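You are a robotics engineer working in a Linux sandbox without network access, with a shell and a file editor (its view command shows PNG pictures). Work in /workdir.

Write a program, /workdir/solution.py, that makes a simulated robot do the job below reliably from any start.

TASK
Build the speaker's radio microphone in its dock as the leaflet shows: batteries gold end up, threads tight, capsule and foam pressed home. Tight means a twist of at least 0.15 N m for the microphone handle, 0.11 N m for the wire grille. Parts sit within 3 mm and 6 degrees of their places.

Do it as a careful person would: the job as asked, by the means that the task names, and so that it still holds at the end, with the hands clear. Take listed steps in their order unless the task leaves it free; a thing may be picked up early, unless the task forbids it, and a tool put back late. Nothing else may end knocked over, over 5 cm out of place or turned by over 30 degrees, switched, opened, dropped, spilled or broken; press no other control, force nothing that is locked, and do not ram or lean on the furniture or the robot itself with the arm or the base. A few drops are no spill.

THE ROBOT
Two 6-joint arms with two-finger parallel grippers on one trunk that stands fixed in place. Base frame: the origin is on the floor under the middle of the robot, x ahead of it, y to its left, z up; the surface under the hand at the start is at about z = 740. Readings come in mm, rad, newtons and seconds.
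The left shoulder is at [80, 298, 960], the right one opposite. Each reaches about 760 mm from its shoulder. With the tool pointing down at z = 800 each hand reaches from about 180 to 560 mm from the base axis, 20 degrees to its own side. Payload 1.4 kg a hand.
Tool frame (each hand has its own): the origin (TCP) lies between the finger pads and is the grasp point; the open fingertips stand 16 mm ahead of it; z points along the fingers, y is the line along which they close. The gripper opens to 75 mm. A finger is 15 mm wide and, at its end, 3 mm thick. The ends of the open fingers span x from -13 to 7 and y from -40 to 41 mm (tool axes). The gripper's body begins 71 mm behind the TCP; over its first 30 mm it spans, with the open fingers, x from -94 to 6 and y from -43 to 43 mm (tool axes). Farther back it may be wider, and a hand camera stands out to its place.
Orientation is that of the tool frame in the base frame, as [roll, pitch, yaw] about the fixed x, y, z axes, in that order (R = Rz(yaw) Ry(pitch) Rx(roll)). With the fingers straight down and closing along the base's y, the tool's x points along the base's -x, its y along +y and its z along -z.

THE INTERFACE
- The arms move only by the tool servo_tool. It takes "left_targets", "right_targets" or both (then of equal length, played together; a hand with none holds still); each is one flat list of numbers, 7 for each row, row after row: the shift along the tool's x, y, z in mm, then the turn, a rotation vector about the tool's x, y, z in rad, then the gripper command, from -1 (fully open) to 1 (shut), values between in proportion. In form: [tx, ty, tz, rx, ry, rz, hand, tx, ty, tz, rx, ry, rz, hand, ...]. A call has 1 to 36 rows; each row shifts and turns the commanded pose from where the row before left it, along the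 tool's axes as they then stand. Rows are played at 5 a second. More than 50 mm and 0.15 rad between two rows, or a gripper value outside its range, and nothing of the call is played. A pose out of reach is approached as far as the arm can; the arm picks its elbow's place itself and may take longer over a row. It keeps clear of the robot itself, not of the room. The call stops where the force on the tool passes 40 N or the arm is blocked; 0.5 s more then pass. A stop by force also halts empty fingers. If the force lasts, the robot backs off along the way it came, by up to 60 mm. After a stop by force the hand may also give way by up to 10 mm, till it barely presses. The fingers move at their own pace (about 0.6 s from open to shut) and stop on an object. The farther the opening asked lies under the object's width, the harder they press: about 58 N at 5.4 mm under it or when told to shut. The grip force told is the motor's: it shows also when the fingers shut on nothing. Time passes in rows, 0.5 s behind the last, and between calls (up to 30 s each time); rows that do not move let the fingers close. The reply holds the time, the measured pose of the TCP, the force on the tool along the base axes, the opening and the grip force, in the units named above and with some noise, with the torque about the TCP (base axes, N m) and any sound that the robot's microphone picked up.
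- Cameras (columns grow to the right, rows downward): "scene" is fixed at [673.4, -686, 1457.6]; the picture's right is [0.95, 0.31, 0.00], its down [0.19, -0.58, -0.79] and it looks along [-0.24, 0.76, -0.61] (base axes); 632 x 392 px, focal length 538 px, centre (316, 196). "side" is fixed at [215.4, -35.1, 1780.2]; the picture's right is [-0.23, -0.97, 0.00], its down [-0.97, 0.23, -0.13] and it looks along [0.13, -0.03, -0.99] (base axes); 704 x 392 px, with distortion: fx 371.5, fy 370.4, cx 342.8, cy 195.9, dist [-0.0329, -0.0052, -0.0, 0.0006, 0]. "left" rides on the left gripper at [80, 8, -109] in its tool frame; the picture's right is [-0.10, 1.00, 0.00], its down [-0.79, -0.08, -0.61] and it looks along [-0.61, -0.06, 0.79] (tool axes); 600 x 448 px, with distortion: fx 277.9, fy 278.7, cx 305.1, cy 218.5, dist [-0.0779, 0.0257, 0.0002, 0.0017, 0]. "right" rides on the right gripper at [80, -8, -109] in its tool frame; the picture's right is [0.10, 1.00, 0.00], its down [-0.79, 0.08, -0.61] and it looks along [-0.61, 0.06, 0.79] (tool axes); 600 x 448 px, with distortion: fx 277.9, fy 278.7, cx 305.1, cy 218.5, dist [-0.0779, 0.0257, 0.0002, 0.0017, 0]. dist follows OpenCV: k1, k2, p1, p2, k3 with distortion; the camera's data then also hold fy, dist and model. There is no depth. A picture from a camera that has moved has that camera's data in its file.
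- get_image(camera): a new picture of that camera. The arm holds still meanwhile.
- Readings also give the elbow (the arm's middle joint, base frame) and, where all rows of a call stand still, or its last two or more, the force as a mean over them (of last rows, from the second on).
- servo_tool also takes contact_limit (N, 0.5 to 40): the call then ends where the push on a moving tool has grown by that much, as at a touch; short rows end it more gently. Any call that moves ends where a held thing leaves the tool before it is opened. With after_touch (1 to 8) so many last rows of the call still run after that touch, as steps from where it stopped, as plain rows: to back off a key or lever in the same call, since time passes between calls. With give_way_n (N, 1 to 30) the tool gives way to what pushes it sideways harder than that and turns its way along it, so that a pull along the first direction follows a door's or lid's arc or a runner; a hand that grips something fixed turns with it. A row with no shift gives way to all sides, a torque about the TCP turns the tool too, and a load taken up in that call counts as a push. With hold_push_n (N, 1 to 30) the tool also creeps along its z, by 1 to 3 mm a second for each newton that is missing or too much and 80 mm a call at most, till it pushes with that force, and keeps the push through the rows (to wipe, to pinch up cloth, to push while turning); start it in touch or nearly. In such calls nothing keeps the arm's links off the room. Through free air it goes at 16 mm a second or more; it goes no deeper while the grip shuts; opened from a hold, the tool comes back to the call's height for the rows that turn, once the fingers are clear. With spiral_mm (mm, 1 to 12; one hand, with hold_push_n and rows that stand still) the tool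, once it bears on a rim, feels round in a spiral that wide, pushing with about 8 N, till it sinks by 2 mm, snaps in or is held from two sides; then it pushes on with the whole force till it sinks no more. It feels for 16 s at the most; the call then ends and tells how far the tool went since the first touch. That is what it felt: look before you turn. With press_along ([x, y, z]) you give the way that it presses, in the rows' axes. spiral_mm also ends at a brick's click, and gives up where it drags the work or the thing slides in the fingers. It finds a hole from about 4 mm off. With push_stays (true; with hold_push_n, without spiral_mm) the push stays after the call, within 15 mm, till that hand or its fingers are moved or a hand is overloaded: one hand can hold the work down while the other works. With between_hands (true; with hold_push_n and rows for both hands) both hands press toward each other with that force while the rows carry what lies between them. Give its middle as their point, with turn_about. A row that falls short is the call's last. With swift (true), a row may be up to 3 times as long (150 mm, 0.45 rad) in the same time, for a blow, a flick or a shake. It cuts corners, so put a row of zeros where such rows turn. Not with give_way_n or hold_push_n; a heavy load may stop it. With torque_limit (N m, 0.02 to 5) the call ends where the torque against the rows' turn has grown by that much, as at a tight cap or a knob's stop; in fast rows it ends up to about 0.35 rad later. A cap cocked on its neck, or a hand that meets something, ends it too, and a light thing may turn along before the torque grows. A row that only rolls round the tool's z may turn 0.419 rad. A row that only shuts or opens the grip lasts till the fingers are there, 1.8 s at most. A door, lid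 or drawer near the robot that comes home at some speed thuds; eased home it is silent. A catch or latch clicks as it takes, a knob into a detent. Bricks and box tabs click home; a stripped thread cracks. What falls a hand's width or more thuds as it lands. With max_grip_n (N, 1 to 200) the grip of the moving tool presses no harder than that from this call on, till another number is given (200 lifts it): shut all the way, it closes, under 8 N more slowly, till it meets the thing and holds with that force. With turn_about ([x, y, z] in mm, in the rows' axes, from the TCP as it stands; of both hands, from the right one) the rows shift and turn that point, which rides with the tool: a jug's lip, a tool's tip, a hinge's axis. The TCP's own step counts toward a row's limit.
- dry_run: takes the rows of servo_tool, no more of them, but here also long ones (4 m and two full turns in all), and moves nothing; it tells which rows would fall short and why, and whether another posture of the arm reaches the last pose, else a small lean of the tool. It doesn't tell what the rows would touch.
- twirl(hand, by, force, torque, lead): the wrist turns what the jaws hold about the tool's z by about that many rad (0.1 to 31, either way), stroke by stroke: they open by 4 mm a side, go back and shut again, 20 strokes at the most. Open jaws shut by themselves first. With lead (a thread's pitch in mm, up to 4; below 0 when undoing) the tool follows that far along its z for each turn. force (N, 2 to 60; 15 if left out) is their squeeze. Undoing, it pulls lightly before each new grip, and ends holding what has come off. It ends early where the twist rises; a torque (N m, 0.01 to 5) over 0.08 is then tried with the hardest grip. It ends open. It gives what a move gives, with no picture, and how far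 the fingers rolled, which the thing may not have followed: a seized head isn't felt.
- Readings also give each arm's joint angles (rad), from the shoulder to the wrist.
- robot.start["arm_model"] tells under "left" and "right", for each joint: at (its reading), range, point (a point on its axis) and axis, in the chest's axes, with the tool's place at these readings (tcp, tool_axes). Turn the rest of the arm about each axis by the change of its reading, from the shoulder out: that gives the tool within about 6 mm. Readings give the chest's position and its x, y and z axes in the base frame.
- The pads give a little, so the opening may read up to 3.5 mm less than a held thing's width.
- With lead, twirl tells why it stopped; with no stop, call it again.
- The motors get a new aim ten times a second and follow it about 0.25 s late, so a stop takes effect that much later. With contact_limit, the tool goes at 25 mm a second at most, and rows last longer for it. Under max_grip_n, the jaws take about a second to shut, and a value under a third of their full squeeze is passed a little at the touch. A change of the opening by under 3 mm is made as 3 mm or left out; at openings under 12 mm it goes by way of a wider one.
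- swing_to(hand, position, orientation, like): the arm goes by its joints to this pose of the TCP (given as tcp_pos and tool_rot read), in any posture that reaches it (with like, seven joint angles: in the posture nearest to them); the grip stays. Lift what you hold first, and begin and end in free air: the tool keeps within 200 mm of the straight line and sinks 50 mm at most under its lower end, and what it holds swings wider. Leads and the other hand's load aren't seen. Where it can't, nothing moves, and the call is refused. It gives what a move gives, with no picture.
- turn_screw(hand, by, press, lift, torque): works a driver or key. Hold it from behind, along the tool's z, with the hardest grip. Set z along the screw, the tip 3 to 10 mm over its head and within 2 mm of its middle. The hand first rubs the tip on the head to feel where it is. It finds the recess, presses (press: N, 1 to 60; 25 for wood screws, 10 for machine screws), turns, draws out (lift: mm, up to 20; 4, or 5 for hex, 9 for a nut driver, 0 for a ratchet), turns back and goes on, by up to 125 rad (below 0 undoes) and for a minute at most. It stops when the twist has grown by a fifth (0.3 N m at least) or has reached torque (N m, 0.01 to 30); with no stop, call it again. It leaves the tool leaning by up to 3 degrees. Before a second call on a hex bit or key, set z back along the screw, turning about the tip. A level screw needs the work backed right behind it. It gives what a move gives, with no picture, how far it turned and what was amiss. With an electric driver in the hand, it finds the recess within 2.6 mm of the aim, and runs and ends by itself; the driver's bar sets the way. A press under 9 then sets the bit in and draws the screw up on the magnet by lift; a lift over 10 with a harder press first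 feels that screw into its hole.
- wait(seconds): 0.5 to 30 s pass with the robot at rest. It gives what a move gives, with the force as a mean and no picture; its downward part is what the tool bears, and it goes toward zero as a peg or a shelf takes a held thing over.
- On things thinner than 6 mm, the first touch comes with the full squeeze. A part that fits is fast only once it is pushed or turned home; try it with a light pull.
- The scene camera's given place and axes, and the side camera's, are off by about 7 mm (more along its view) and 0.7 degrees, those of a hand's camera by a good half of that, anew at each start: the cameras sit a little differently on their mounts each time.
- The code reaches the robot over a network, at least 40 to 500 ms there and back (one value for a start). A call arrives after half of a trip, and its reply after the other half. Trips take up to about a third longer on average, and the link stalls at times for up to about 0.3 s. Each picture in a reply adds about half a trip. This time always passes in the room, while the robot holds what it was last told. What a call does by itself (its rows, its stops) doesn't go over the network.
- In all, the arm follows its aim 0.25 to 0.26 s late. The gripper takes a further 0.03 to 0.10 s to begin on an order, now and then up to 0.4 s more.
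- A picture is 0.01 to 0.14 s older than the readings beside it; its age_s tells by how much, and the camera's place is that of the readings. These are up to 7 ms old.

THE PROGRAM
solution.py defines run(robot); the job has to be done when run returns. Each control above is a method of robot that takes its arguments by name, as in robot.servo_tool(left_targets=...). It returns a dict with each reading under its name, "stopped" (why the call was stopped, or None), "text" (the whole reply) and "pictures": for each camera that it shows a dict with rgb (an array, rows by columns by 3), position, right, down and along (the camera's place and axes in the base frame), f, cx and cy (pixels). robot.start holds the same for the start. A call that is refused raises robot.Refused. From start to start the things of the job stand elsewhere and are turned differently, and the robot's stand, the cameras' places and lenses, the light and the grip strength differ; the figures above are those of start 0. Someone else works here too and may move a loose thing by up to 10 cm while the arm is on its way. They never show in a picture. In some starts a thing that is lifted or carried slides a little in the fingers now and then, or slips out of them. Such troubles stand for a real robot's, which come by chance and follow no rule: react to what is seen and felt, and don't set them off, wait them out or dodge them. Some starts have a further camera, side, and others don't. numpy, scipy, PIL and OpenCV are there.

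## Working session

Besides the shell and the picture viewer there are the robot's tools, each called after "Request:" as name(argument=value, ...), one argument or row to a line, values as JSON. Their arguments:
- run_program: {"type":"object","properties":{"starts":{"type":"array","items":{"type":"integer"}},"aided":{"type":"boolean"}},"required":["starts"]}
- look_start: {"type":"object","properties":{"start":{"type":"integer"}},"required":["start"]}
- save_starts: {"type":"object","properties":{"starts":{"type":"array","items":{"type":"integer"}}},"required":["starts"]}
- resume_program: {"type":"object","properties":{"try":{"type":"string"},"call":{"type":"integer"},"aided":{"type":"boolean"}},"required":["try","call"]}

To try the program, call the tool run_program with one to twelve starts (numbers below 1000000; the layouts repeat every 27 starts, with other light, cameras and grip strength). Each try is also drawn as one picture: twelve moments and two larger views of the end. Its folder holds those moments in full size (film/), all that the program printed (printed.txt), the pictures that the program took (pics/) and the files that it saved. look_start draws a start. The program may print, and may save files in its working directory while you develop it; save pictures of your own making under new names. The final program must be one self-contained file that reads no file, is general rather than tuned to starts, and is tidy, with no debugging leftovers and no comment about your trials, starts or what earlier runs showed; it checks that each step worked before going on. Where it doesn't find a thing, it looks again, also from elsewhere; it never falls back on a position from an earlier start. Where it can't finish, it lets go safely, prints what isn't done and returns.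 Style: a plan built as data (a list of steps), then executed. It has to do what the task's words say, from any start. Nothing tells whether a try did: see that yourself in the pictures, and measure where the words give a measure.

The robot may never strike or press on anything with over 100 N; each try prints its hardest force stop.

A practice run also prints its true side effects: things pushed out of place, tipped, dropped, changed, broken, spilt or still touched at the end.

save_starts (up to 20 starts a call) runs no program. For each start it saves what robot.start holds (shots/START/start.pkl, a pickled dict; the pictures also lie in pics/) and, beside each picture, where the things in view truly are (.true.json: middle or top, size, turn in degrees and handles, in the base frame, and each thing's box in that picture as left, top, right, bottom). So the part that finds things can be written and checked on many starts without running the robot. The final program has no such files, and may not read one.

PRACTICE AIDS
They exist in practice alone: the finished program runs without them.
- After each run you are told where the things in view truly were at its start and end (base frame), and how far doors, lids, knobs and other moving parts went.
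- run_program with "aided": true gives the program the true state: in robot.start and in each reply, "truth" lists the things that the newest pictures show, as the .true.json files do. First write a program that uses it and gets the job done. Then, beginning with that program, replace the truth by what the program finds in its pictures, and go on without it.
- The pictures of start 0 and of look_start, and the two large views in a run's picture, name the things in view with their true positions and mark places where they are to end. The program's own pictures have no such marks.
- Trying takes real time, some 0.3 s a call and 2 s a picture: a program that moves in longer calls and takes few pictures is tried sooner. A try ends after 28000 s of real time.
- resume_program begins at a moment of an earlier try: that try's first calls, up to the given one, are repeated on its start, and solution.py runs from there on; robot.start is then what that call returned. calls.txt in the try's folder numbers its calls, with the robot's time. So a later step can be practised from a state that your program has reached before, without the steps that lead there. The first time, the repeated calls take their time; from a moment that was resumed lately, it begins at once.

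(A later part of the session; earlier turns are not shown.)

```bash
cd /workdir && ls && wc -l src/*.py tools/*.py
```

```text
pics
runs
shots
solution.py
src
src_ctx4
src_ctx5
start0
tools
view
    73 src/a_geo.py
    77 src/b_chain.py
   157 src/c_shapes.py
    98 src/d_picture.py
   263 src/e_belief.py
   169 src/f_arm.py
   184 src/g_cell.py
   207 src/h_finding.py
   227 src/i_planning.py
   146 src/j_handling.py
   207 src/k_mating.py
    82 src/l_job.py
    48 tools/aided.py
    65 tools/ba0.py
    63 tools/bafing.py
    26 tools/cal1.py
    31 tools/cal2.py
    14 tools/cal3.py
    35 tools/cal4.py
    21 tools/collect.py
    31 tools/colours.py
    18 tools/colplot.py
    20 tools/common.py
    22 tools/crops.py
    31 tools/det.py
    92 tools/dev.py
    73 tools/dims.py
     5 tools/ed.py
    42 tools/exp.py
    20 tools/exparm.py
    81 tools/fit0.py
    24 tools/fric.py
   181 tools/geo.py
    43 tools/ideal.py
    43 tools/kin.py
    16 tools/mounts.py
    32 tools/peck.py
    27 tools/reach.py
    60 tools/rerun.py
    30 tools/resid.py
    15 tools/summ.py
    17 tools/trace.py
  3116 total
```

```bash
cd /workdir && cat src/a_geo.py src/b_chain.py src/c_shapes.py
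```

```text
from collections import namedtuple

import cv2
import numpy as np
from scipy.spatial.transform import Rotation

TABLE = 740.0
X, Y, Z = np.eye(3)


# ---------------------------------------------------------------- frames

def rot(v):
    return Rotation.from_rotvec(v).as_matrix()


def rotvec(R):
    return Rotation.from_matrix(R).as_rotvec()


def frame(p=(0, 0, 0), R=np.eye(3)):
    p, R = np.asarray(p, float), np.asarray(R, float)
    T = np.zeros(np.broadcast_shapes(p.shape[:-1], R.shape[:-2]) + (4, 4))
    T[..., :3, :3], T[..., :3, 3], T[..., 3, 3] = R, p, 1
    return T


def turn(axis, angle, about=np.zeros(3)):
    R = rot(np.asarray(angle, float)[..., None] * axis)
    return frame(about - R @ about, R)


def inv(T):
    R = np.swapaxes(T[..., :3, :3], -1, -2)
    return frame(-(R @ T[..., :3, 3:])[..., 0], R)


def apply(T, P):
    P = np.asarray(P, float)
    if P.ndim == 1:
        return T[..., :3, :3] @ P + T[..., :3, 3]
    return P @ np.swapaxes(T[..., :3, :3], -1, -2) + T[..., None, :3, 3]


def norm(v):
    return np.linalg.norm(v, axis=-1)


def unit(v):
    return v / (norm(v)[..., None] + 1e-12)


def step(d):
    """The frame that a shift and a rotation vector make."""
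    return frame(d[:3], rot(d[3:]))


def unstep(T):
    return np.r_[T[:3, 3], rotvec(T[:3, :3])]


def adjoint(T):
    """Carries a small step from the axes of T into the axes that T is given in."""
    R = T[:3, :3]
    return np.block([[R, np.cross(T[:3, 3], R.T).T], [np.zeros((3, 3)), R]])


def raised(T, by):
    return frame(np.asarray(by, float)[..., None] * Z) @ T


DOWN = turn(Y, np.pi)
SPINS = turn(Z, np.arange(24) * np.pi / 12)
# ---------------------------------------------------------------- arm kinematics

JOINTS = [0, 1, 3, 4, 5, 6]
STRAIGHT, LEAST_BEND = .24, .52


class Chain:
    """One arm: a swivel, three parallel hinges and a two-axis wrist."""

    def __init__(self, model, chest):
        self.at = np.array(model['at'])[JOINTS]
        self.axes = unit(np.array(model['axis'])[JOINTS])
        self.points = np.array(model['point'])[JOINTS] + chest
        self.low, self.high = np.array(model['range'])[JOINTS].T
        self.low[2] = LEAST_BEND
        self.tool = frame(np.add(model['tcp'], chest), rot(rotvec(np.transpose(model['tool_axes']))))
        self.foot = self.points[0]
        self.wrist = self.points[4] + self.axes[4] * (self.axes[4] @ (self.points[5] - self.points[4]))
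        self.plane = frame(self.foot, np.c_[np.cross(self.axes[1], Z), self.axes[1], Z])

    def links(self, q):
        T, out = np.eye(4), []
        for i in range(6):
            T = T @ turn(self.axes[i], q[..., i] - self.at[i], self.points[i])
            out.append(T)
        return out

    def fk(self, q):
        return self.links(q)[-1] @ self.tool

    def twists(self, q):
        """Each joint's motion as a small step in base axes, one column a joint."""
        L = self.links(q)
        return np.array([adjoint(L[i]) @ np.r_[np.cross(self.points[i], self.axes[i]), self.axes[i]]
                         for i in range(6)]).T

    def weight(self, q):
        """A rough gravity torque on each joint, N m."""
        L, P = self.links(q), self.points
        masses = [(1, (P[1] + P[2]) / 2, 1.5), (2, (P[2] + P[3]) / 2, 1.), (3, P[4], .45), (4, P[5], .4),
                  (5, apply(self.tool, [-35, 0, -90]), .7)]
        tw = self.twists(q)
        torque = np.zeros(6)
        for link, centre, kg in masses:
            rise = (tw[:3] + np.cross(tw[3:].T, apply(L[link], centre)).T)[2]
            torque[:link + 1] -= kg * 9.81e-3 * rise[:link + 1]
        return torque

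    def ik(self, T):
        """Joint angles for tool poses, elbow up; not a number where the wrist is out of reach."""
        to_plane = inv(self.plane)
        W = apply(to_plane @ T, apply(inv(self.tool), self.wrist))
        swivel = np.arctan2(W[..., 1], W[..., 0])
        a = self.axes @ self.plane[:3, :3]
        rest = np.c_[a[4], np.cross(a[5], a[4]), a[5]]
        R = (turn(Z, -swivel) @ to_plane @ T @ inv(self.tool) @ self.plane)[..., :3, :3]
        lean = np.arcsin(np.clip(a[5, 1], -1, 1))
        z = R @ a[5]
        side = np.arcsin(np.clip(z[..., 1], -1, 1))
        pitch = (np.arctan2(z[..., 0], z[..., 2]) - np.arctan2(a[5, 0], a[5, 2]) + np.pi) % (2 * np.pi) - np.pi
        yaw = (side - lean) * np.sign(np.cross(a[4], a[5])[1])
        spin = rest.T @ (turn(a[4], -yaw) @ turn(Y, -pitch))[..., :3, :3] @ R @ rest
        roll = np.arctan2(spin[..., 1, 0], spin[..., 0, 0])
        shoulder, elbow, hinge, wrist = (complex(p[2], p[0]) for p in apply(to_plane, [*self.points[1:4], self.wrist]))
        goal = W[..., 2] + 1j * np.hypot(W[..., 0], W[..., 1]) - (wrist - hinge) * np.exp(1j * pitch) - shoulder
        upper, fore = elbow - shoulder, hinge - elbow
        with np.errstate(invalid='ignore'):
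            bend = np.arccos((abs(goal) ** 2 - abs(upper) ** 2 - abs(fore) ** 2) / (2 * abs(upper) * abs(fore)))
        bend = bend - np.angle(fore / upper)
        lift = np.angle(goal * np.conj(upper + fore * np.exp(1j * bend)))
        q = self.at + np.stack([swivel * a[0, 2], lift, bend, pitch - lift - bend, yaw, roll], -1)
        middle = (self.low + self.high) / 2
        return (q - middle + np.pi) % (2 * np.pi) - np.pi + middle

    def room(self, q):
        """How far the joints are from their nearest stop, rad."""
        return np.nan_to_num(np.minimum(q - self.low, self.high - q).min(-1), nan=-1.)
# ---------------------------------------------------------------- shapes

OTHER, WOOD, GREY, YELLOW, GREEN, BROWN, BLACK = range(7)


class Convex:
    """A convex solid spanned by a stack of polygons. Each edge keeps the normals of its two faces."""

    def __init__(self, rings, hollow=False):
        V = np.array(rings, float)
        W = np.roll(V, -1, 1)
        n = V.shape[1]
        side = unit(np.cross(W[1:] - V[:-1], V[1:] - W[:-1]))
        self.normals = np.vstack([side.reshape(-1, 3), -Z, Z])
        self.offsets = (self.normals * np.vstack([V[:-1].reshape(-1, 3), V[0, 0], V[-1, 0]])).sum(1)
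        self.points = V.reshape(-1, 3)
        wall = -side if hollow else side
        faces = np.concatenate([np.tile(-Z, (1, n, 1)), wall, np.tile(Z, (1, n, 1))])
        groups = [(V, W, faces[:-1], faces[1:]), (V[:-1], V[1:], wall, np.roll(wall, 1, 1))]
        self.edges = np.concatenate([np.stack(g, 2).reshape(-1, 4, 3) for g in groups])
        low, high = self.points.min(0), self.points.max(0)
        self.middle, self.half, self.round = (low + high) / 2, (high - low) / 2, n > 4

    def span(self, eye, rays, margin):
        """The stretch of each ray that lies inside."""
        a, b = self.offsets + margin - self.normals @ eye, rays @ self.normals.T
        t = a / np.where(np.abs(b) < 1e-9, 1e-9, b)
        return np.maximum(np.where(b < 0, t, 0).max(1), 0), np.minimum(np.where(b >= 0, t, 1).min(1), 1)

    def gap(self, P):
        """Distance to the enclosing cylinder or box."""
        d = np.abs(P - self.middle)
        if self.round:
            out = np.hypot(d[..., 0], d[..., 1]) - self.half[0]
        else:
            out = np.maximum(d[..., 0] - self.half[0], d[..., 1] - self.half[1])
        up = d[..., 2] - self.half[2]
        return np.hypot(np.maximum(out, 0), np.maximum(up, 0)) + np.minimum(np.maximum(out, up), 0)


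def lathe(profile, n=40, x=0., hollow=False):
    a = (np.arange(n) + .5) * 2 * np.pi / n
    grow = 1 + (np.pi / n) ** 2 / 3 * (n > 6)
    return Convex([np.c_[x + grow * r * np.cos(a), grow * r * np.sin(a), np.full(n, z)] for r, z in profile], hollow)


def tube(r, z0, z1):
    return lathe([(r, z0), (r, z1)])


def bore(r, z0, z1, x=0.):
    return lathe([(r, z0), (r, z1)], 32, x, True)


def loft(levels, hollow=False):
    return Convex([[(x0, y0, z), (x1, y0, z), (x1, y1, z), (x0, y1, z)] for x0, x1, y0, y1, z in levels], hollow)


def block(w, d, z0, z1, x=0., hollow=False):
    return loft([(x - w / 2, x + w / 2, -d / 2, d / 2, z) for z in (z0, z1)], hollow)


def dome(r, z0, height):
    return [(max(r * np.cos(a), .3), z0 + height * np.sin(a)) for a in np.linspace(0, np.pi / 2, 9)]


def stripe(r, z):
    """A change of colour round a wall."""
    edges = tube(r, z, z + 1).edges[:40].copy()
    edges[:, 2] = edges[:, 3]
    edges[:, 3] *= .5
    return edges


class Shape:
    """Solids less holes, upright on the origin. It looks the same `folds` times in a turn; 0 is round.

    `unseen` solids show no dependable edges, and `vague` is the share by which its size may mislead.
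    `paint` lists its colours from the foot up, each with the height at which it begins.
    """

    def __init__(self, solids, holes=(), lines=(), folds=0, unseen=(), vague=.006, paint=((0, GREY),)):
        self.edges = np.concatenate([c.edges for c in (*solids, *holes)] + list(lines))
        solids = [*solids, *unseen]
        self.solids, self.holes, self.folds, self.vague = solids, holes, folds, vague
        self.levels, self.colours = (np.array(column) for column in zip(*paint))
        self.sharp = (self.edges[:, 2] * self.edges[:, 3]).sum(1) < .8
        self.points = np.vstack([c.points for c in solids])
        self.middle = (self.points.min(0) + self.points.max(0)) / 2
        self.size = norm(self.points - self.middle).max()
        self.height, self.radius = self.points[:, 2].max(), norm(self.points[:, :2]).max()
        ring = turn(Z, np.arange(12) * np.pi / 6)[:, :3, 0]
        self.skin = np.vstack([c.middle + ring * c.half + t * c.half[2] * Z for c in solids
                               for t in np.linspace(-1, 1, int(c.half[2] / 12) + 2)])

    def gap(self, P):
        return np.min([c.gap(P) for c in self.solids], 0)

    def hides(self, eye, P, margin=-.05):
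        rays, depth = P - eye, np.zeros(len(P))
        gaps = [h.span(eye, rays, -margin) for h in self.holes]
        for solid in self.solids:
            a, b = solid.span(eye, rays, margin)
            depth += np.maximum(b - a, 0)
            for c, d in gaps:
                depth -= np.maximum(np.minimum(b, d) - np.maximum(a, c), 0)
        return depth * norm(rays) > .3

    def colour(self, eye, P):
        """The colour that the eye meets on its way to each point."""
        spans = [solid.span(eye, P - eye, 0) for solid in self.solids]
        t = np.min([np.where(a < b, a, 1) for a, b in spans], 0)
        return self.colours[np.searchsorted(self.levels[1:], eye[2] + t * (P - eye)[:, 2])]

    def outline(self, eye, spacing):
        """Points on the edges that the eye sees, the edges' directions, and which of them are contours."""
        A, B, n1, n2 = self.edges.transpose(1, 0, 2)
        f1, f2 = ((eye - A) * n1).sum(1) > 0, ((eye - A) * n2).sum(1) > 0
        shown = (f1 != f2) | (self.sharp & f1)
        A, D, contour = A[shown], (B - A)[shown], (f1 != f2)[shown]
        run = np.r_[0, np.cumsum(norm(np.cross(D, unit(A - eye))))]
        s = np.arange(spacing / 2, run[-1], spacing)
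        k = np.searchsorted(run, s) - 1
        P = A[k] + D[k] * ((s - run[k]) / (run[k + 1] - run[k]))[:, None]
        keep = ~self.hides(eye, P)
        return P[keep], unit(D[k[keep]]), contour[k[keep]]


def finger(side):
    levels = [(-94, 7, 3.6, 30, -71), (-64.96, 6.95, 3.64, 23.32, -50),
              (-28.37, 6.58, .69, 7.53, -11.31), (-5.74, 6.6, -.04, 2.76, 15.2)]
    levels = [(x0, x1, *sorted((side * y0, side * y1)), z) for x0, x1, y0, y1, z in levels]
    return Shape([loft(levels[i:i + 2]) for i in range(3)], folds=1)


SHAPES = {
    'dock': Shape([lathe([(55.9, 0), (55.9, 11.1), (55.4, 13.2), (34, 17.7)], 56), lathe([(34, 17.7), (29.8, 29.7)])],
                  [block(24.3, 16.4, 8, 29.7, hollow=True)], folds=2),
    'barrel': Shape([block(23.2, 15.3, 0, 21.6), tube(18, 21.6, 66.6), tube(16.63, 66.6, 76.8)],
                    [bore(7.04, 40, 76.8, x) for x in (-7.98, 7.98)], folds=2),
    'battery': Shape([tube(6.71, 0, 48.6), tube(2.6, 48.6, 50)], lines=[stripe(6.71, 34.6)], vague=.02,
                     paint=[(0, OTHER), (.1, GREEN), (34.6, YELLOW), (48.4, OTHER)]),
    'handle': Shape([lathe([(18.45, 0), (19.05, 78.1)]), tube(15.05, 78.1, 104.6)],
                    [bore(5.9, 95, 104.6), bore(17.2, 0, 40)], vague=.01),
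    'six-sided ring': Shape([lathe([(25.43, 0), (25.43, 8.1)], 6)], [bore(15.87, 0, 8.1)], folds=6, vague=.03),
    'channel ring': Shape([tube(19.87, 0, 7.7)], [bore(16.02, 0, 7.7)], vague=.01, paint=[(0, GREEN)]),
    'capsule': Shape([tube(5.83, 0, 8.2), lathe([(11.24, 8.2), (11.24, 28.6), (10.1, 30.5)])], vague=.02,
                     paint=[(0, YELLOW), (29, OTHER), (30.45, BLACK)]),
    'grille': Shape([lathe(dome(23.7, 28.6, 23.3), 32)], lines=[stripe(23.4, 24.6)], vague=.04,
                    unseen=[tube(18.8, 0, 12.6), lathe([(18, 12.6), (21.7, 18.7), (23.2, 24.6), (23.6, 28.6)], 32)],
                    paint=[(0, OTHER), (33, GREY)]),
    'foam': Shape([lathe([(29, 0), *dome(29.47, 22.9, 25)], 32)], vague=.03, paint=[(0, YELLOW)]),
    'cell holder': Shape([block(150, 59.9, 0, 25.4)], folds=2, paint=[(0, BROWN)]),
    'capsule holder': Shape([block(43.7, 43.7, 0, 15.5)], [bore(6.6, 5, 15.5)], folds=4, paint=[(0, BROWN)]),
}
FINGERS = {side: finger(side) for side in (-1, 1)}
PALM = Shape([block(100, 86, -101, -71, -44), lathe([(30, -200), (30, -101)], 12, -44)], folds=1)
```

```bash
cd /workdir && cat src/d_picture.py src/e_belief.py
```

```text
# ---------------------------------------------------------------- pictures

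OPPONENT = np.array([[.4, .4, .4], [.85, -.85, 0], [.5, .5, -1]], np.float32)
WOOD_HUE = np.array([.22, .46])
LIKENESS = np.eye(7)
LIKENESS[[GREEN, GREY, YELLOW, YELLOW, BROWN], [OTHER, OTHER, OTHER, WOOD, WOOD]] = .8, .5, .5, .45, .3
LIKENESS[BLACK, [OTHER, GREY, WOOD, BROWN]] = 1, 1, .6, .6


def classify(rgb, woods):
    """Each pixel's colour class, judged by log(red / green) and log(green / blue) against those of the table.

    `woods` collects the table's hue in this camera's pictures, and stands in where a picture does not show the table.
    """
    light = np.log(cv2.GaussianBlur(rgb.astype(np.float32), (0, 0), .8) + 8)
    hue, wood = light[..., :2] - light[..., 1:], WOOD_HUE
    for radius in (.25, .15, .1):
        near = hue[norm((hue - wood) * [1.5, 1]) < radius]
        wood = np.median(near, 0) if len(near) > 12000 else wood
    woods.append(wood)
    if len(woods) > 4 and norm(wood - np.median(woods, 0)) > .1:
        wood = np.median(woods, 0)
    a, b = np.moveaxis(hue - wood, -1, 0)
    return np.select([(a < -.42) & (b > -.1), (b > .3) & (a > -.3), (b < -.27) & (b > -.8) & (np.abs(a + .2) < .17),
                      (a - .3 * b > .11) & (b > -.35), (a - .3 * b > -.1) & (b > -.22)],
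                     [GREEN, YELLOW, GREY, BROWN, WOOD], OTHER).astype(np.uint8)


class Picture:
    def __init__(self, data, woods):
        self.rgb = data['rgb']
        self.focal = np.array([data['f'], data.get('fy', data['f'])])
        self.centre = np.array([data['cx'], data['cy']]) - .5
        self.lens = np.array(data.get('dist', np.zeros(5)), float)
        self.size = np.array(self.rgb.shape[1::-1])
        self.tones = cv2.GaussianBlur(self.rgb.astype(np.float32) @ OPPONENT.T, (0, 0), .7)
        self.classes, self.slants = classify(self.rgb, woods), None

    def pixel(self, P):
        depth = np.maximum(P[..., 2], 1.)
        x, y = P[..., 0] / depth, P[..., 1] / depth
        k1, k2, p1, p2, k3 = self.lens
        r = np.minimum(x * x + y * y, 3.)
        d = 1 + r * (k1 + r * (k2 + r * k3))
        return self.centre + self.focal * np.stack([x * d + 2 * p1 * x * y + p2 * (r + 2 * x * x),
                                                    y * d + 2 * p2 * x * y + p1 * (r + 2 * y * y)], -1)

    def ray(self, uv):
        P = np.concatenate([(uv - self.centre) / self.focal, np.ones_like(uv[..., :1])], -1)
        for _ in range(6):
            P[..., :2] += (uv - self.pixel(P)) / self.focal
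        return P

    def inside(self, uv, rim=3):
        return ((uv > rim) & (uv < self.size - 1 - rim)).all(-1)

    def flow(self, M, P):
        """How the pixels of a thing's points move with a small step of that thing: points by 2 by 6."""
        Q = apply(M, P)
        G = (self.pixel(Q[:, None] + .05 * M[:3, :3].T) - self.pixel(Q)[:, None]).transpose(0, 2, 1) / .05
        return np.concatenate([G, np.cross(P[:, None], G)], 2)

    @staticmethod
    def sample(image, uv):
        uv = uv.astype(np.float32)
        return cv2.remap(image, uv[..., 0], uv[..., 1], cv2.INTER_LINEAR, borderMode=cv2.BORDER_REPLICATE)

    def class_at(self, uv):
        u, v = np.moveaxis(np.clip(np.round(uv), 0, self.size - 1).astype(int), -1, 0)
        return self.classes[v, u]

    def find_edges(self, uv, normals, reach):
        """Along each normal, the offset of the most telling colour step, and its strength."""
        s = np.arange(-reach - 1.5, reach + 1.51, .5)
        line = uv[:, None] + s[:, None] * normals[:, None]
        along = (normals[:, ::-1] * [1, -1])[:, None]
        profile = sum(self.sample(self.tones, line + k * along) for k in (-1, 0, 1)) / 3
        g = norm(profile[:, 2:] - profile[:, :-2])
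        peak = (g[:, 1:-1] >= g[:, :-2]) & (g[:, 1:-1] > g[:, 2:])
        merit = np.sqrt(g[:, 1:-1]) * peak * np.exp(-.5 * (s[2:-2] / (.6 * reach)) ** 2)
        i, k = np.arange(len(uv)), merit.argmax(1) + 1
        a, b, c = g[i, k - 1], g[i, k], g[i, k + 1]
        return s[k + 1] + .25 * np.clip((a - c) / np.minimum(a - 2 * b + c, -1e-6), -1, 1), b * (merit.max(1) > 0)

    def match(self, uv, normals, reach):
        """How well an outline fits the picture's edges at each shift of up to `reach` pixels."""
        if self.slants is None:
            gx, gy = (cv2.Sobel(self.tones, -1, *order, scale=.125) for order in ((1, 0), (0, 1)))
            xx, xy, yy = (gx * gx).sum(2), (gx * gy).sum(2), (gy * gy).sum(2)
            total = xx + yy + 1e-6
            shares = [(np.cos(a) ** 2 * xx + np.sin(2 * a) * xy + np.sin(a) ** 2 * yy) / total
                      for a in np.arange(12) * np.pi / 12]
            self.slants = np.array([cv2.GaussianBlur((share ** 4 * np.sqrt(total / (total + 36))).astype(np.float32),
                                                     (0, 0), .8) for share in shares])
        slant = np.round(np.arctan2(normals[:, 1], normals[:, 0]) * 12 / np.pi).astype(int) % 12
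        s = np.arange(-reach, reach + 1)
        u, v = (np.clip(np.round(uv[:, [i]]).astype(int) + s, 0, self.size[i] - 1) for i in (0, 1))
        return self.slants[slant[:, None, None], v[:, :, None], u[:, None, :]].mean(0)
# ---------------------------------------------------------------- what is where

class Belief:
    """One Kalman filter over the arms' reading errors, the cameras' mounts and the poses of all things."""

    def __init__(self):
        self.cov, self.members = np.zeros((0, 0)), []

    def enrol(self, member, count):
        self.cov = np.pad(self.cov, (0, count))
        self.members.append(member)
        return slice(len(self.cov) - count, len(self.cov))

    def snapshot(self):
        return self.cov.copy(), [dict(vars(member)) for member in self.members]

    def restore(self, snapshot):
        self.cov = snapshot[0].copy()
        for member, fields in zip(self.members, snapshot[1]):
            vars(member).update(fields)

    def relation(self, thing, other):
        """How a change of the state steps the thing, in its own axes, against the other."""
        J = thing.jacobian() - (other.jacobian() if other else 0)
        return adjoint(inv(thing.world())) @ J

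    def doubt(self, thing, other):
        H = self.relation(thing, other)
        return H @ self.cov @ H.T

    def fuse(self, H, information, pull):
        PH = self.cov @ H.T
        gain = PH @ np.linalg.inv(np.eye(len(H)) + information @ H @ PH)
        self.cov = self.cov - gain @ information @ PH.T
        self.cov = (self.cov + self.cov.T) / 2
        for member in self.members:
            member.correct(gain @ pull)


class Thing:
    """A rigid thing with a pose on its parent: a hand, another thing, or None for the room."""

    def __init__(self, belief, name, shape=None, pose=None, parent=None):
        self.belief, self.name, self.shape, self.pose, self.parent = belief, name, shape, pose, parent
        self.slot = belief.enrol(self, 6)
        self.seat, self.turned, self.snapped, self.done = None, 0., False, False

    @property
    def stacked(self):
        return isinstance(self.parent, Thing)

    @property
    def known(self):
        return self.pose is not None and (not self.stacked or self.parent.known)

    def world(self):
        return self.parent.world() @ self.pose if self.parent else self.pose

    def middle(self):
        return apply(self.world(), self.shape.middle)

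    def jacobian(self):
        J = self.parent.jacobian() if self.parent else np.zeros((6, len(self.belief.cov)))
        J[:, self.slot] += adjoint(self.world())
        return J

    def correct(self, change):
        if self.pose is not None:
            self.pose = self.pose @ step(change[self.slot])

    def put(self, parent, pose, sigma, axes=None):
        self.parent, self.pose = parent, pose
        self.belief.cov[self.slot] = self.belief.cov[:, self.slot] = 0
        self.loosen(self.spread(sigma, axes))

    def spread(self, sigma, axes=None):
        """The covariance of shifts and turns about `axes`, a frame on the parent; by default the thing's own."""
        A = np.eye(6) if axes is None else adjoint(inv(self.pose) @ axes)
        return A * np.square(sigma) @ A.T

    def loosen(self, spread):
        self.belief.cov[self.slot, self.slot] += spread

    def play(self):
        """How the thing may have shifted unnoticed: pushed over the table, or slid in the fingers."""
        if self.parent is None:
            return self.spread([3, 3, 0, 0, 0, .06], frame(self.middle()))
        if self.stacked:
            return self.spread([.3, .3, .5, .005, .005, .1])
        return self.spread([2.5, 0, 2.5, .01, .08, .02], frame())

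    def lay(self, pose, spread, twist):
        """Takes the thing to rest on the table near that pose."""
        self.put(None, pose, [spread, spread, .2, .003, .003, twist], frame(apply(pose, self.shape.middle)))
        self.loosen(self.spread([0, 0, 0, 0, 0, .3 * (abs(pose[2, 2]) < .5)]))


Outline = namedtuple('Outline', 'points pixels normals flow contour share')
Fit = namedtuple('Fit', 'step information pull score share count')


class View:
    """A picture from a hand's camera, laid over the belief."""

    def __init__(self, picture, camera, bodies):
        self.picture, self.camera, self.bodies, self.belief = picture, camera, bodies, camera.belief
        self.reading, self.seen = camera.parent.reading, {}

    def placed(self, thing):
        return inv(self.camera.world()) @ thing.world()

    def blockers(self, shape, M, own=None):
        """The other bodies that may stand in the line of sight to a shape."""
        to_camera, middle, found = inv(self.camera.world()), apply(M, shape.middle), []
        for body in self.bodies:
            if body is not own and body.known:
                B = to_camera @ body.world()
                c = apply(B, body.shape.middle)
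                t = np.clip(c @ middle / (middle @ middle), 0, 1)
                if norm(c - t * middle) < body.shape.size + t * shape.size + 10:
                    found.append((body.shape, inv(B)))
        return found

    def setting(self, thing):
        M = self.placed(thing)
        return thing.shape, M, self.blockers(thing.shape, M, thing)

    def hidden(self, P, blockers):
        out = np.zeros(len(P), bool)
        for shape, M in blockers:
            out |= shape.hides(M[:3, 3], apply(M, P), 1.)
        return out

    def outline(self, shape, M, blockers, spacing=2.5):
        pic, middle = self.picture, apply(M, shape.middle)
        if middle[2] < 50 or not pic.inside(pic.pixel(middle), -shape.size * pic.focal[0] / middle[2]):
            return None
        P, D, contour = shape.outline(inv(M)[:3, 3], spacing * middle[2] / pic.focal[0])
        if shape in FINGERS.values():
            keep = contour & (P[:, 2] > -38) & ((np.abs(D[:, 2]) > .1) | (P[:, 2] > 0))
            P, D, contour = P[keep], D[keep], contour[keep]
        uv = pic.pixel(apply(M, P))
        keep = pic.inside(uv) & ~self.hidden(apply(M, P), blockers)
        if keep.sum() < 8:
            return None
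        P, D, uv = P[keep], D[keep], uv[keep]
        normals = unit(pic.pixel(apply(M, P + .1 * D)) - uv)[:, ::-1] * [-1, 1]
        flow = (pic.flow(M, P) * normals[:, :, None]).sum(1)
        flow[:, 5] *= shape.folds > 0
        return Outline(P, uv, normals, flow, contour[keep], keep.mean())

    def search(self, pixels, normals, doubt):
        """The likeliest shift of an outline whose place in the picture has that covariance."""
        reach = int(min(3.5 * np.sqrt(np.linalg.eigvalsh(doubt)[1]) + 2, 60))
        shifts = np.stack(np.meshgrid(*[np.arange(-reach, reach + 1)] * 2), -1)
        distance = (shifts @ np.linalg.inv(doubt + np.eye(2)) * shifts).sum(-1)
        score = self.picture.match(pixels, normals, reach) * (1 - np.minimum(distance, 100) / 100)
        return shifts.reshape(-1, 2)[score.argmax()].astype(float), score.max()

    def align(self, things):
        """Turns a camera that is still poorly known till all outlines fit at once."""
        things = [t for t in things if t.known and self.outline(*self.setting(t), 8)]
        if len(things) < 2:
            return
        anchor = min(things, key=lambda t: np.trace(self.belief.doubt(t, self.camera)[3:5, 3:5]))
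        M = self.placed(anchor)
        G = self.picture.flow(M, anchor.shape.middle[None])[0]
        doubt = G @ self.belief.doubt(anchor, self.camera) @ G.T
        if np.trace(doubt) < 2 * 4 ** 2:
            return
        best, best_score, settings = None, 0, [self.setting(t) for t in things]
        for roll in np.radians(np.arange(-8, 8.1, 2)):
            C = turn(Z, roll)
            for wide in (doubt, 9 * np.eye(2)):
                lines = [o for o in (self.outline(shape, C @ M, blockers, 7) for shape, M, blockers in settings) if o]
                if not lines:
                    break
                pixels = np.vstack([o.pixels for o in lines])
                shift, score = self.search(pixels, np.vstack([o.normals for o in lines]), wide)
                a, b = unit(self.picture.ray(pixels.mean(0) + np.array([0 * shift, shift])))
                C = frame(R=rot(np.cross(a, b))) @ C
            if lines and score > best_score:
                best, best_score = C, score
        if best_score > .2:
            goals = [self.picture.pixel(apply(best @ self.placed(t), t.shape.middle)) for t in things]
            for thing, goal in zip(things, goals):
                self.pin(thing, goal, 6)

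    def pin(self, thing, pixel, sigma):
        """Fuses where in the picture the middle of a thing is."""
        M, middle = self.placed(thing), thing.shape.middle
        H = self.picture.flow(M, middle[None])[0] @ self.belief.relation(thing, self.camera)
        self.belief.fuse(H, np.eye(2) / sigma ** 2, (pixel - self.picture.pixel(apply(M, middle))) / sigma ** 2)

    def colouring(self, shape, M, blockers, pixels):
        """The share of a shape's picture, within those outline pixels, that has the right colour."""
        uv = np.stack(np.meshgrid(*np.linspace(pixels.min(0), pixels.max(0), 18).T), -1).reshape(-1, 2)
        rays, depth, eye = self.picture.ray(uv), apply(M, shape.middle)[2], inv(M)[:3, 3]
        P = apply(inv(M), rays * (depth + 3 * shape.size))
        wanted = shape.colour(eye, P)
        shown = shape.hides(eye, P, -.8) & ~self.hidden(rays * (depth - shape.size / 2), blockers) & (wanted != OTHER)
        return (LIKENESS[wanted, self.picture.class_at(uv)][shown].sum() + 2) / (shown.sum() + 3)

    def fit(self, thing, play=0.):
        """Fits the thing's edges to the picture, from where the belief has it."""
        doubt = self.belief.doubt(thing, self.camera) + play
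        return self.fit_shape(*self.setting(thing), doubt, by_colour=thing.parent is None or thing.stacked)

    def fit_shape(self, shape, M, blockers, S, by_colour=True):
        """Fits a shape that stands at M before the camera, give or take the covariance S."""
        line = self.outline(shape, M, blockers)
        if line is None:
            return None
        G = self.picture.flow(M, line.points.mean(0)[None])[0]
        doubt, d = G @ S @ G.T, np.zeros(6)
        if np.trace(doubt) > 2:
            d = S @ G.T @ np.linalg.solve(doubt + .1 * np.eye(2), self.search(line.pixels, line.normals, doubt)[0])
        unsure = np.sqrt((line.flow @ S * line.flow).sum(1).max())
        for reach in (5, 4, 3, 3, 2, 2)[0 if unsure > 2 else 3:]:
            line = self.outline(shape, M @ step(d), blockers)
            if line is None:
                return None
            offset, strength = self.picture.find_edges(line.pixels, line.normals, reach)
            goal = offset + line.flow @ d
            for _ in range(3):
                miss = goal - line.flow @ d
                weight = 4 * strength ** 2 / (strength ** 2 + 25) / (1 + (miss / (.2 * reach)) ** 2)
                information, pull = line.flow.T * weight @ line.flow, line.flow.T @ (weight * goal)
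                d = S @ np.linalg.solve(np.eye(6) + information @ S, pull)
        hits = (np.abs(goal - line.flow @ d) < .8) * strength ** 2 / (strength ** 2 + 16)
        colour = self.colouring(shape, M @ step(d), blockers, line.pixels) if by_colour else 1
        score = np.average(hits, weights=1. + 2 * line.contour) * min(colour / .65, 1)
        return Fit(d, information, pull, score, line.share, len(hits))

    def adopt(self, thing, fit):
        """Fuses a fit, allowing for the errors that all edges of a thing share."""
        M = self.placed(thing)
        middle = apply(M, thing.shape.middle)
        mm = .12 * norm(middle) / self.picture.focal[0]
        angle = mm / min(thing.shape.size, 1.5 * thing.shape.radius)
        sight = M[:3, :3].T @ unit(middle)
        shared = np.diag([mm] * 3 + [angle] * 3) ** 2
        shared[:3, :3] += np.outer(sight, sight) * ((1.5 * angle + thing.shape.vague) * norm(middle)) ** 2
        A = adjoint(frame(thing.shape.middle))
        soften = np.linalg.inv(np.eye(6) + fit.information @ A @ shared @ A.T)
        self.belief.fuse(self.belief.relation(thing, self.camera), soften @ fit.information, soften @ fit.pull)

    def track(self, thing):
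        """Fuses the thing's place in this picture if it is recognised, even if it has shifted a little."""
        fit = self.fit(thing)
        if fit and fit.score < .75:
            shifted = self.fit(thing, thing.play())
            if shifted and shifted.score > max(fit.score + .12, .5):
                thing.loosen(thing.play())
                fit = shifted
        if fit and fit.score > .45 and fit.count > 20:
            self.adopt(thing, fit)
        self.seen[thing] = fit

    def shows(self, thing, share=.5):
        """Tells whether enough of the thing lay in sight to judge it by."""
        fit = self.seen.get(thing)
        return bool(fit) and fit.count > 20 and fit.share > share
```

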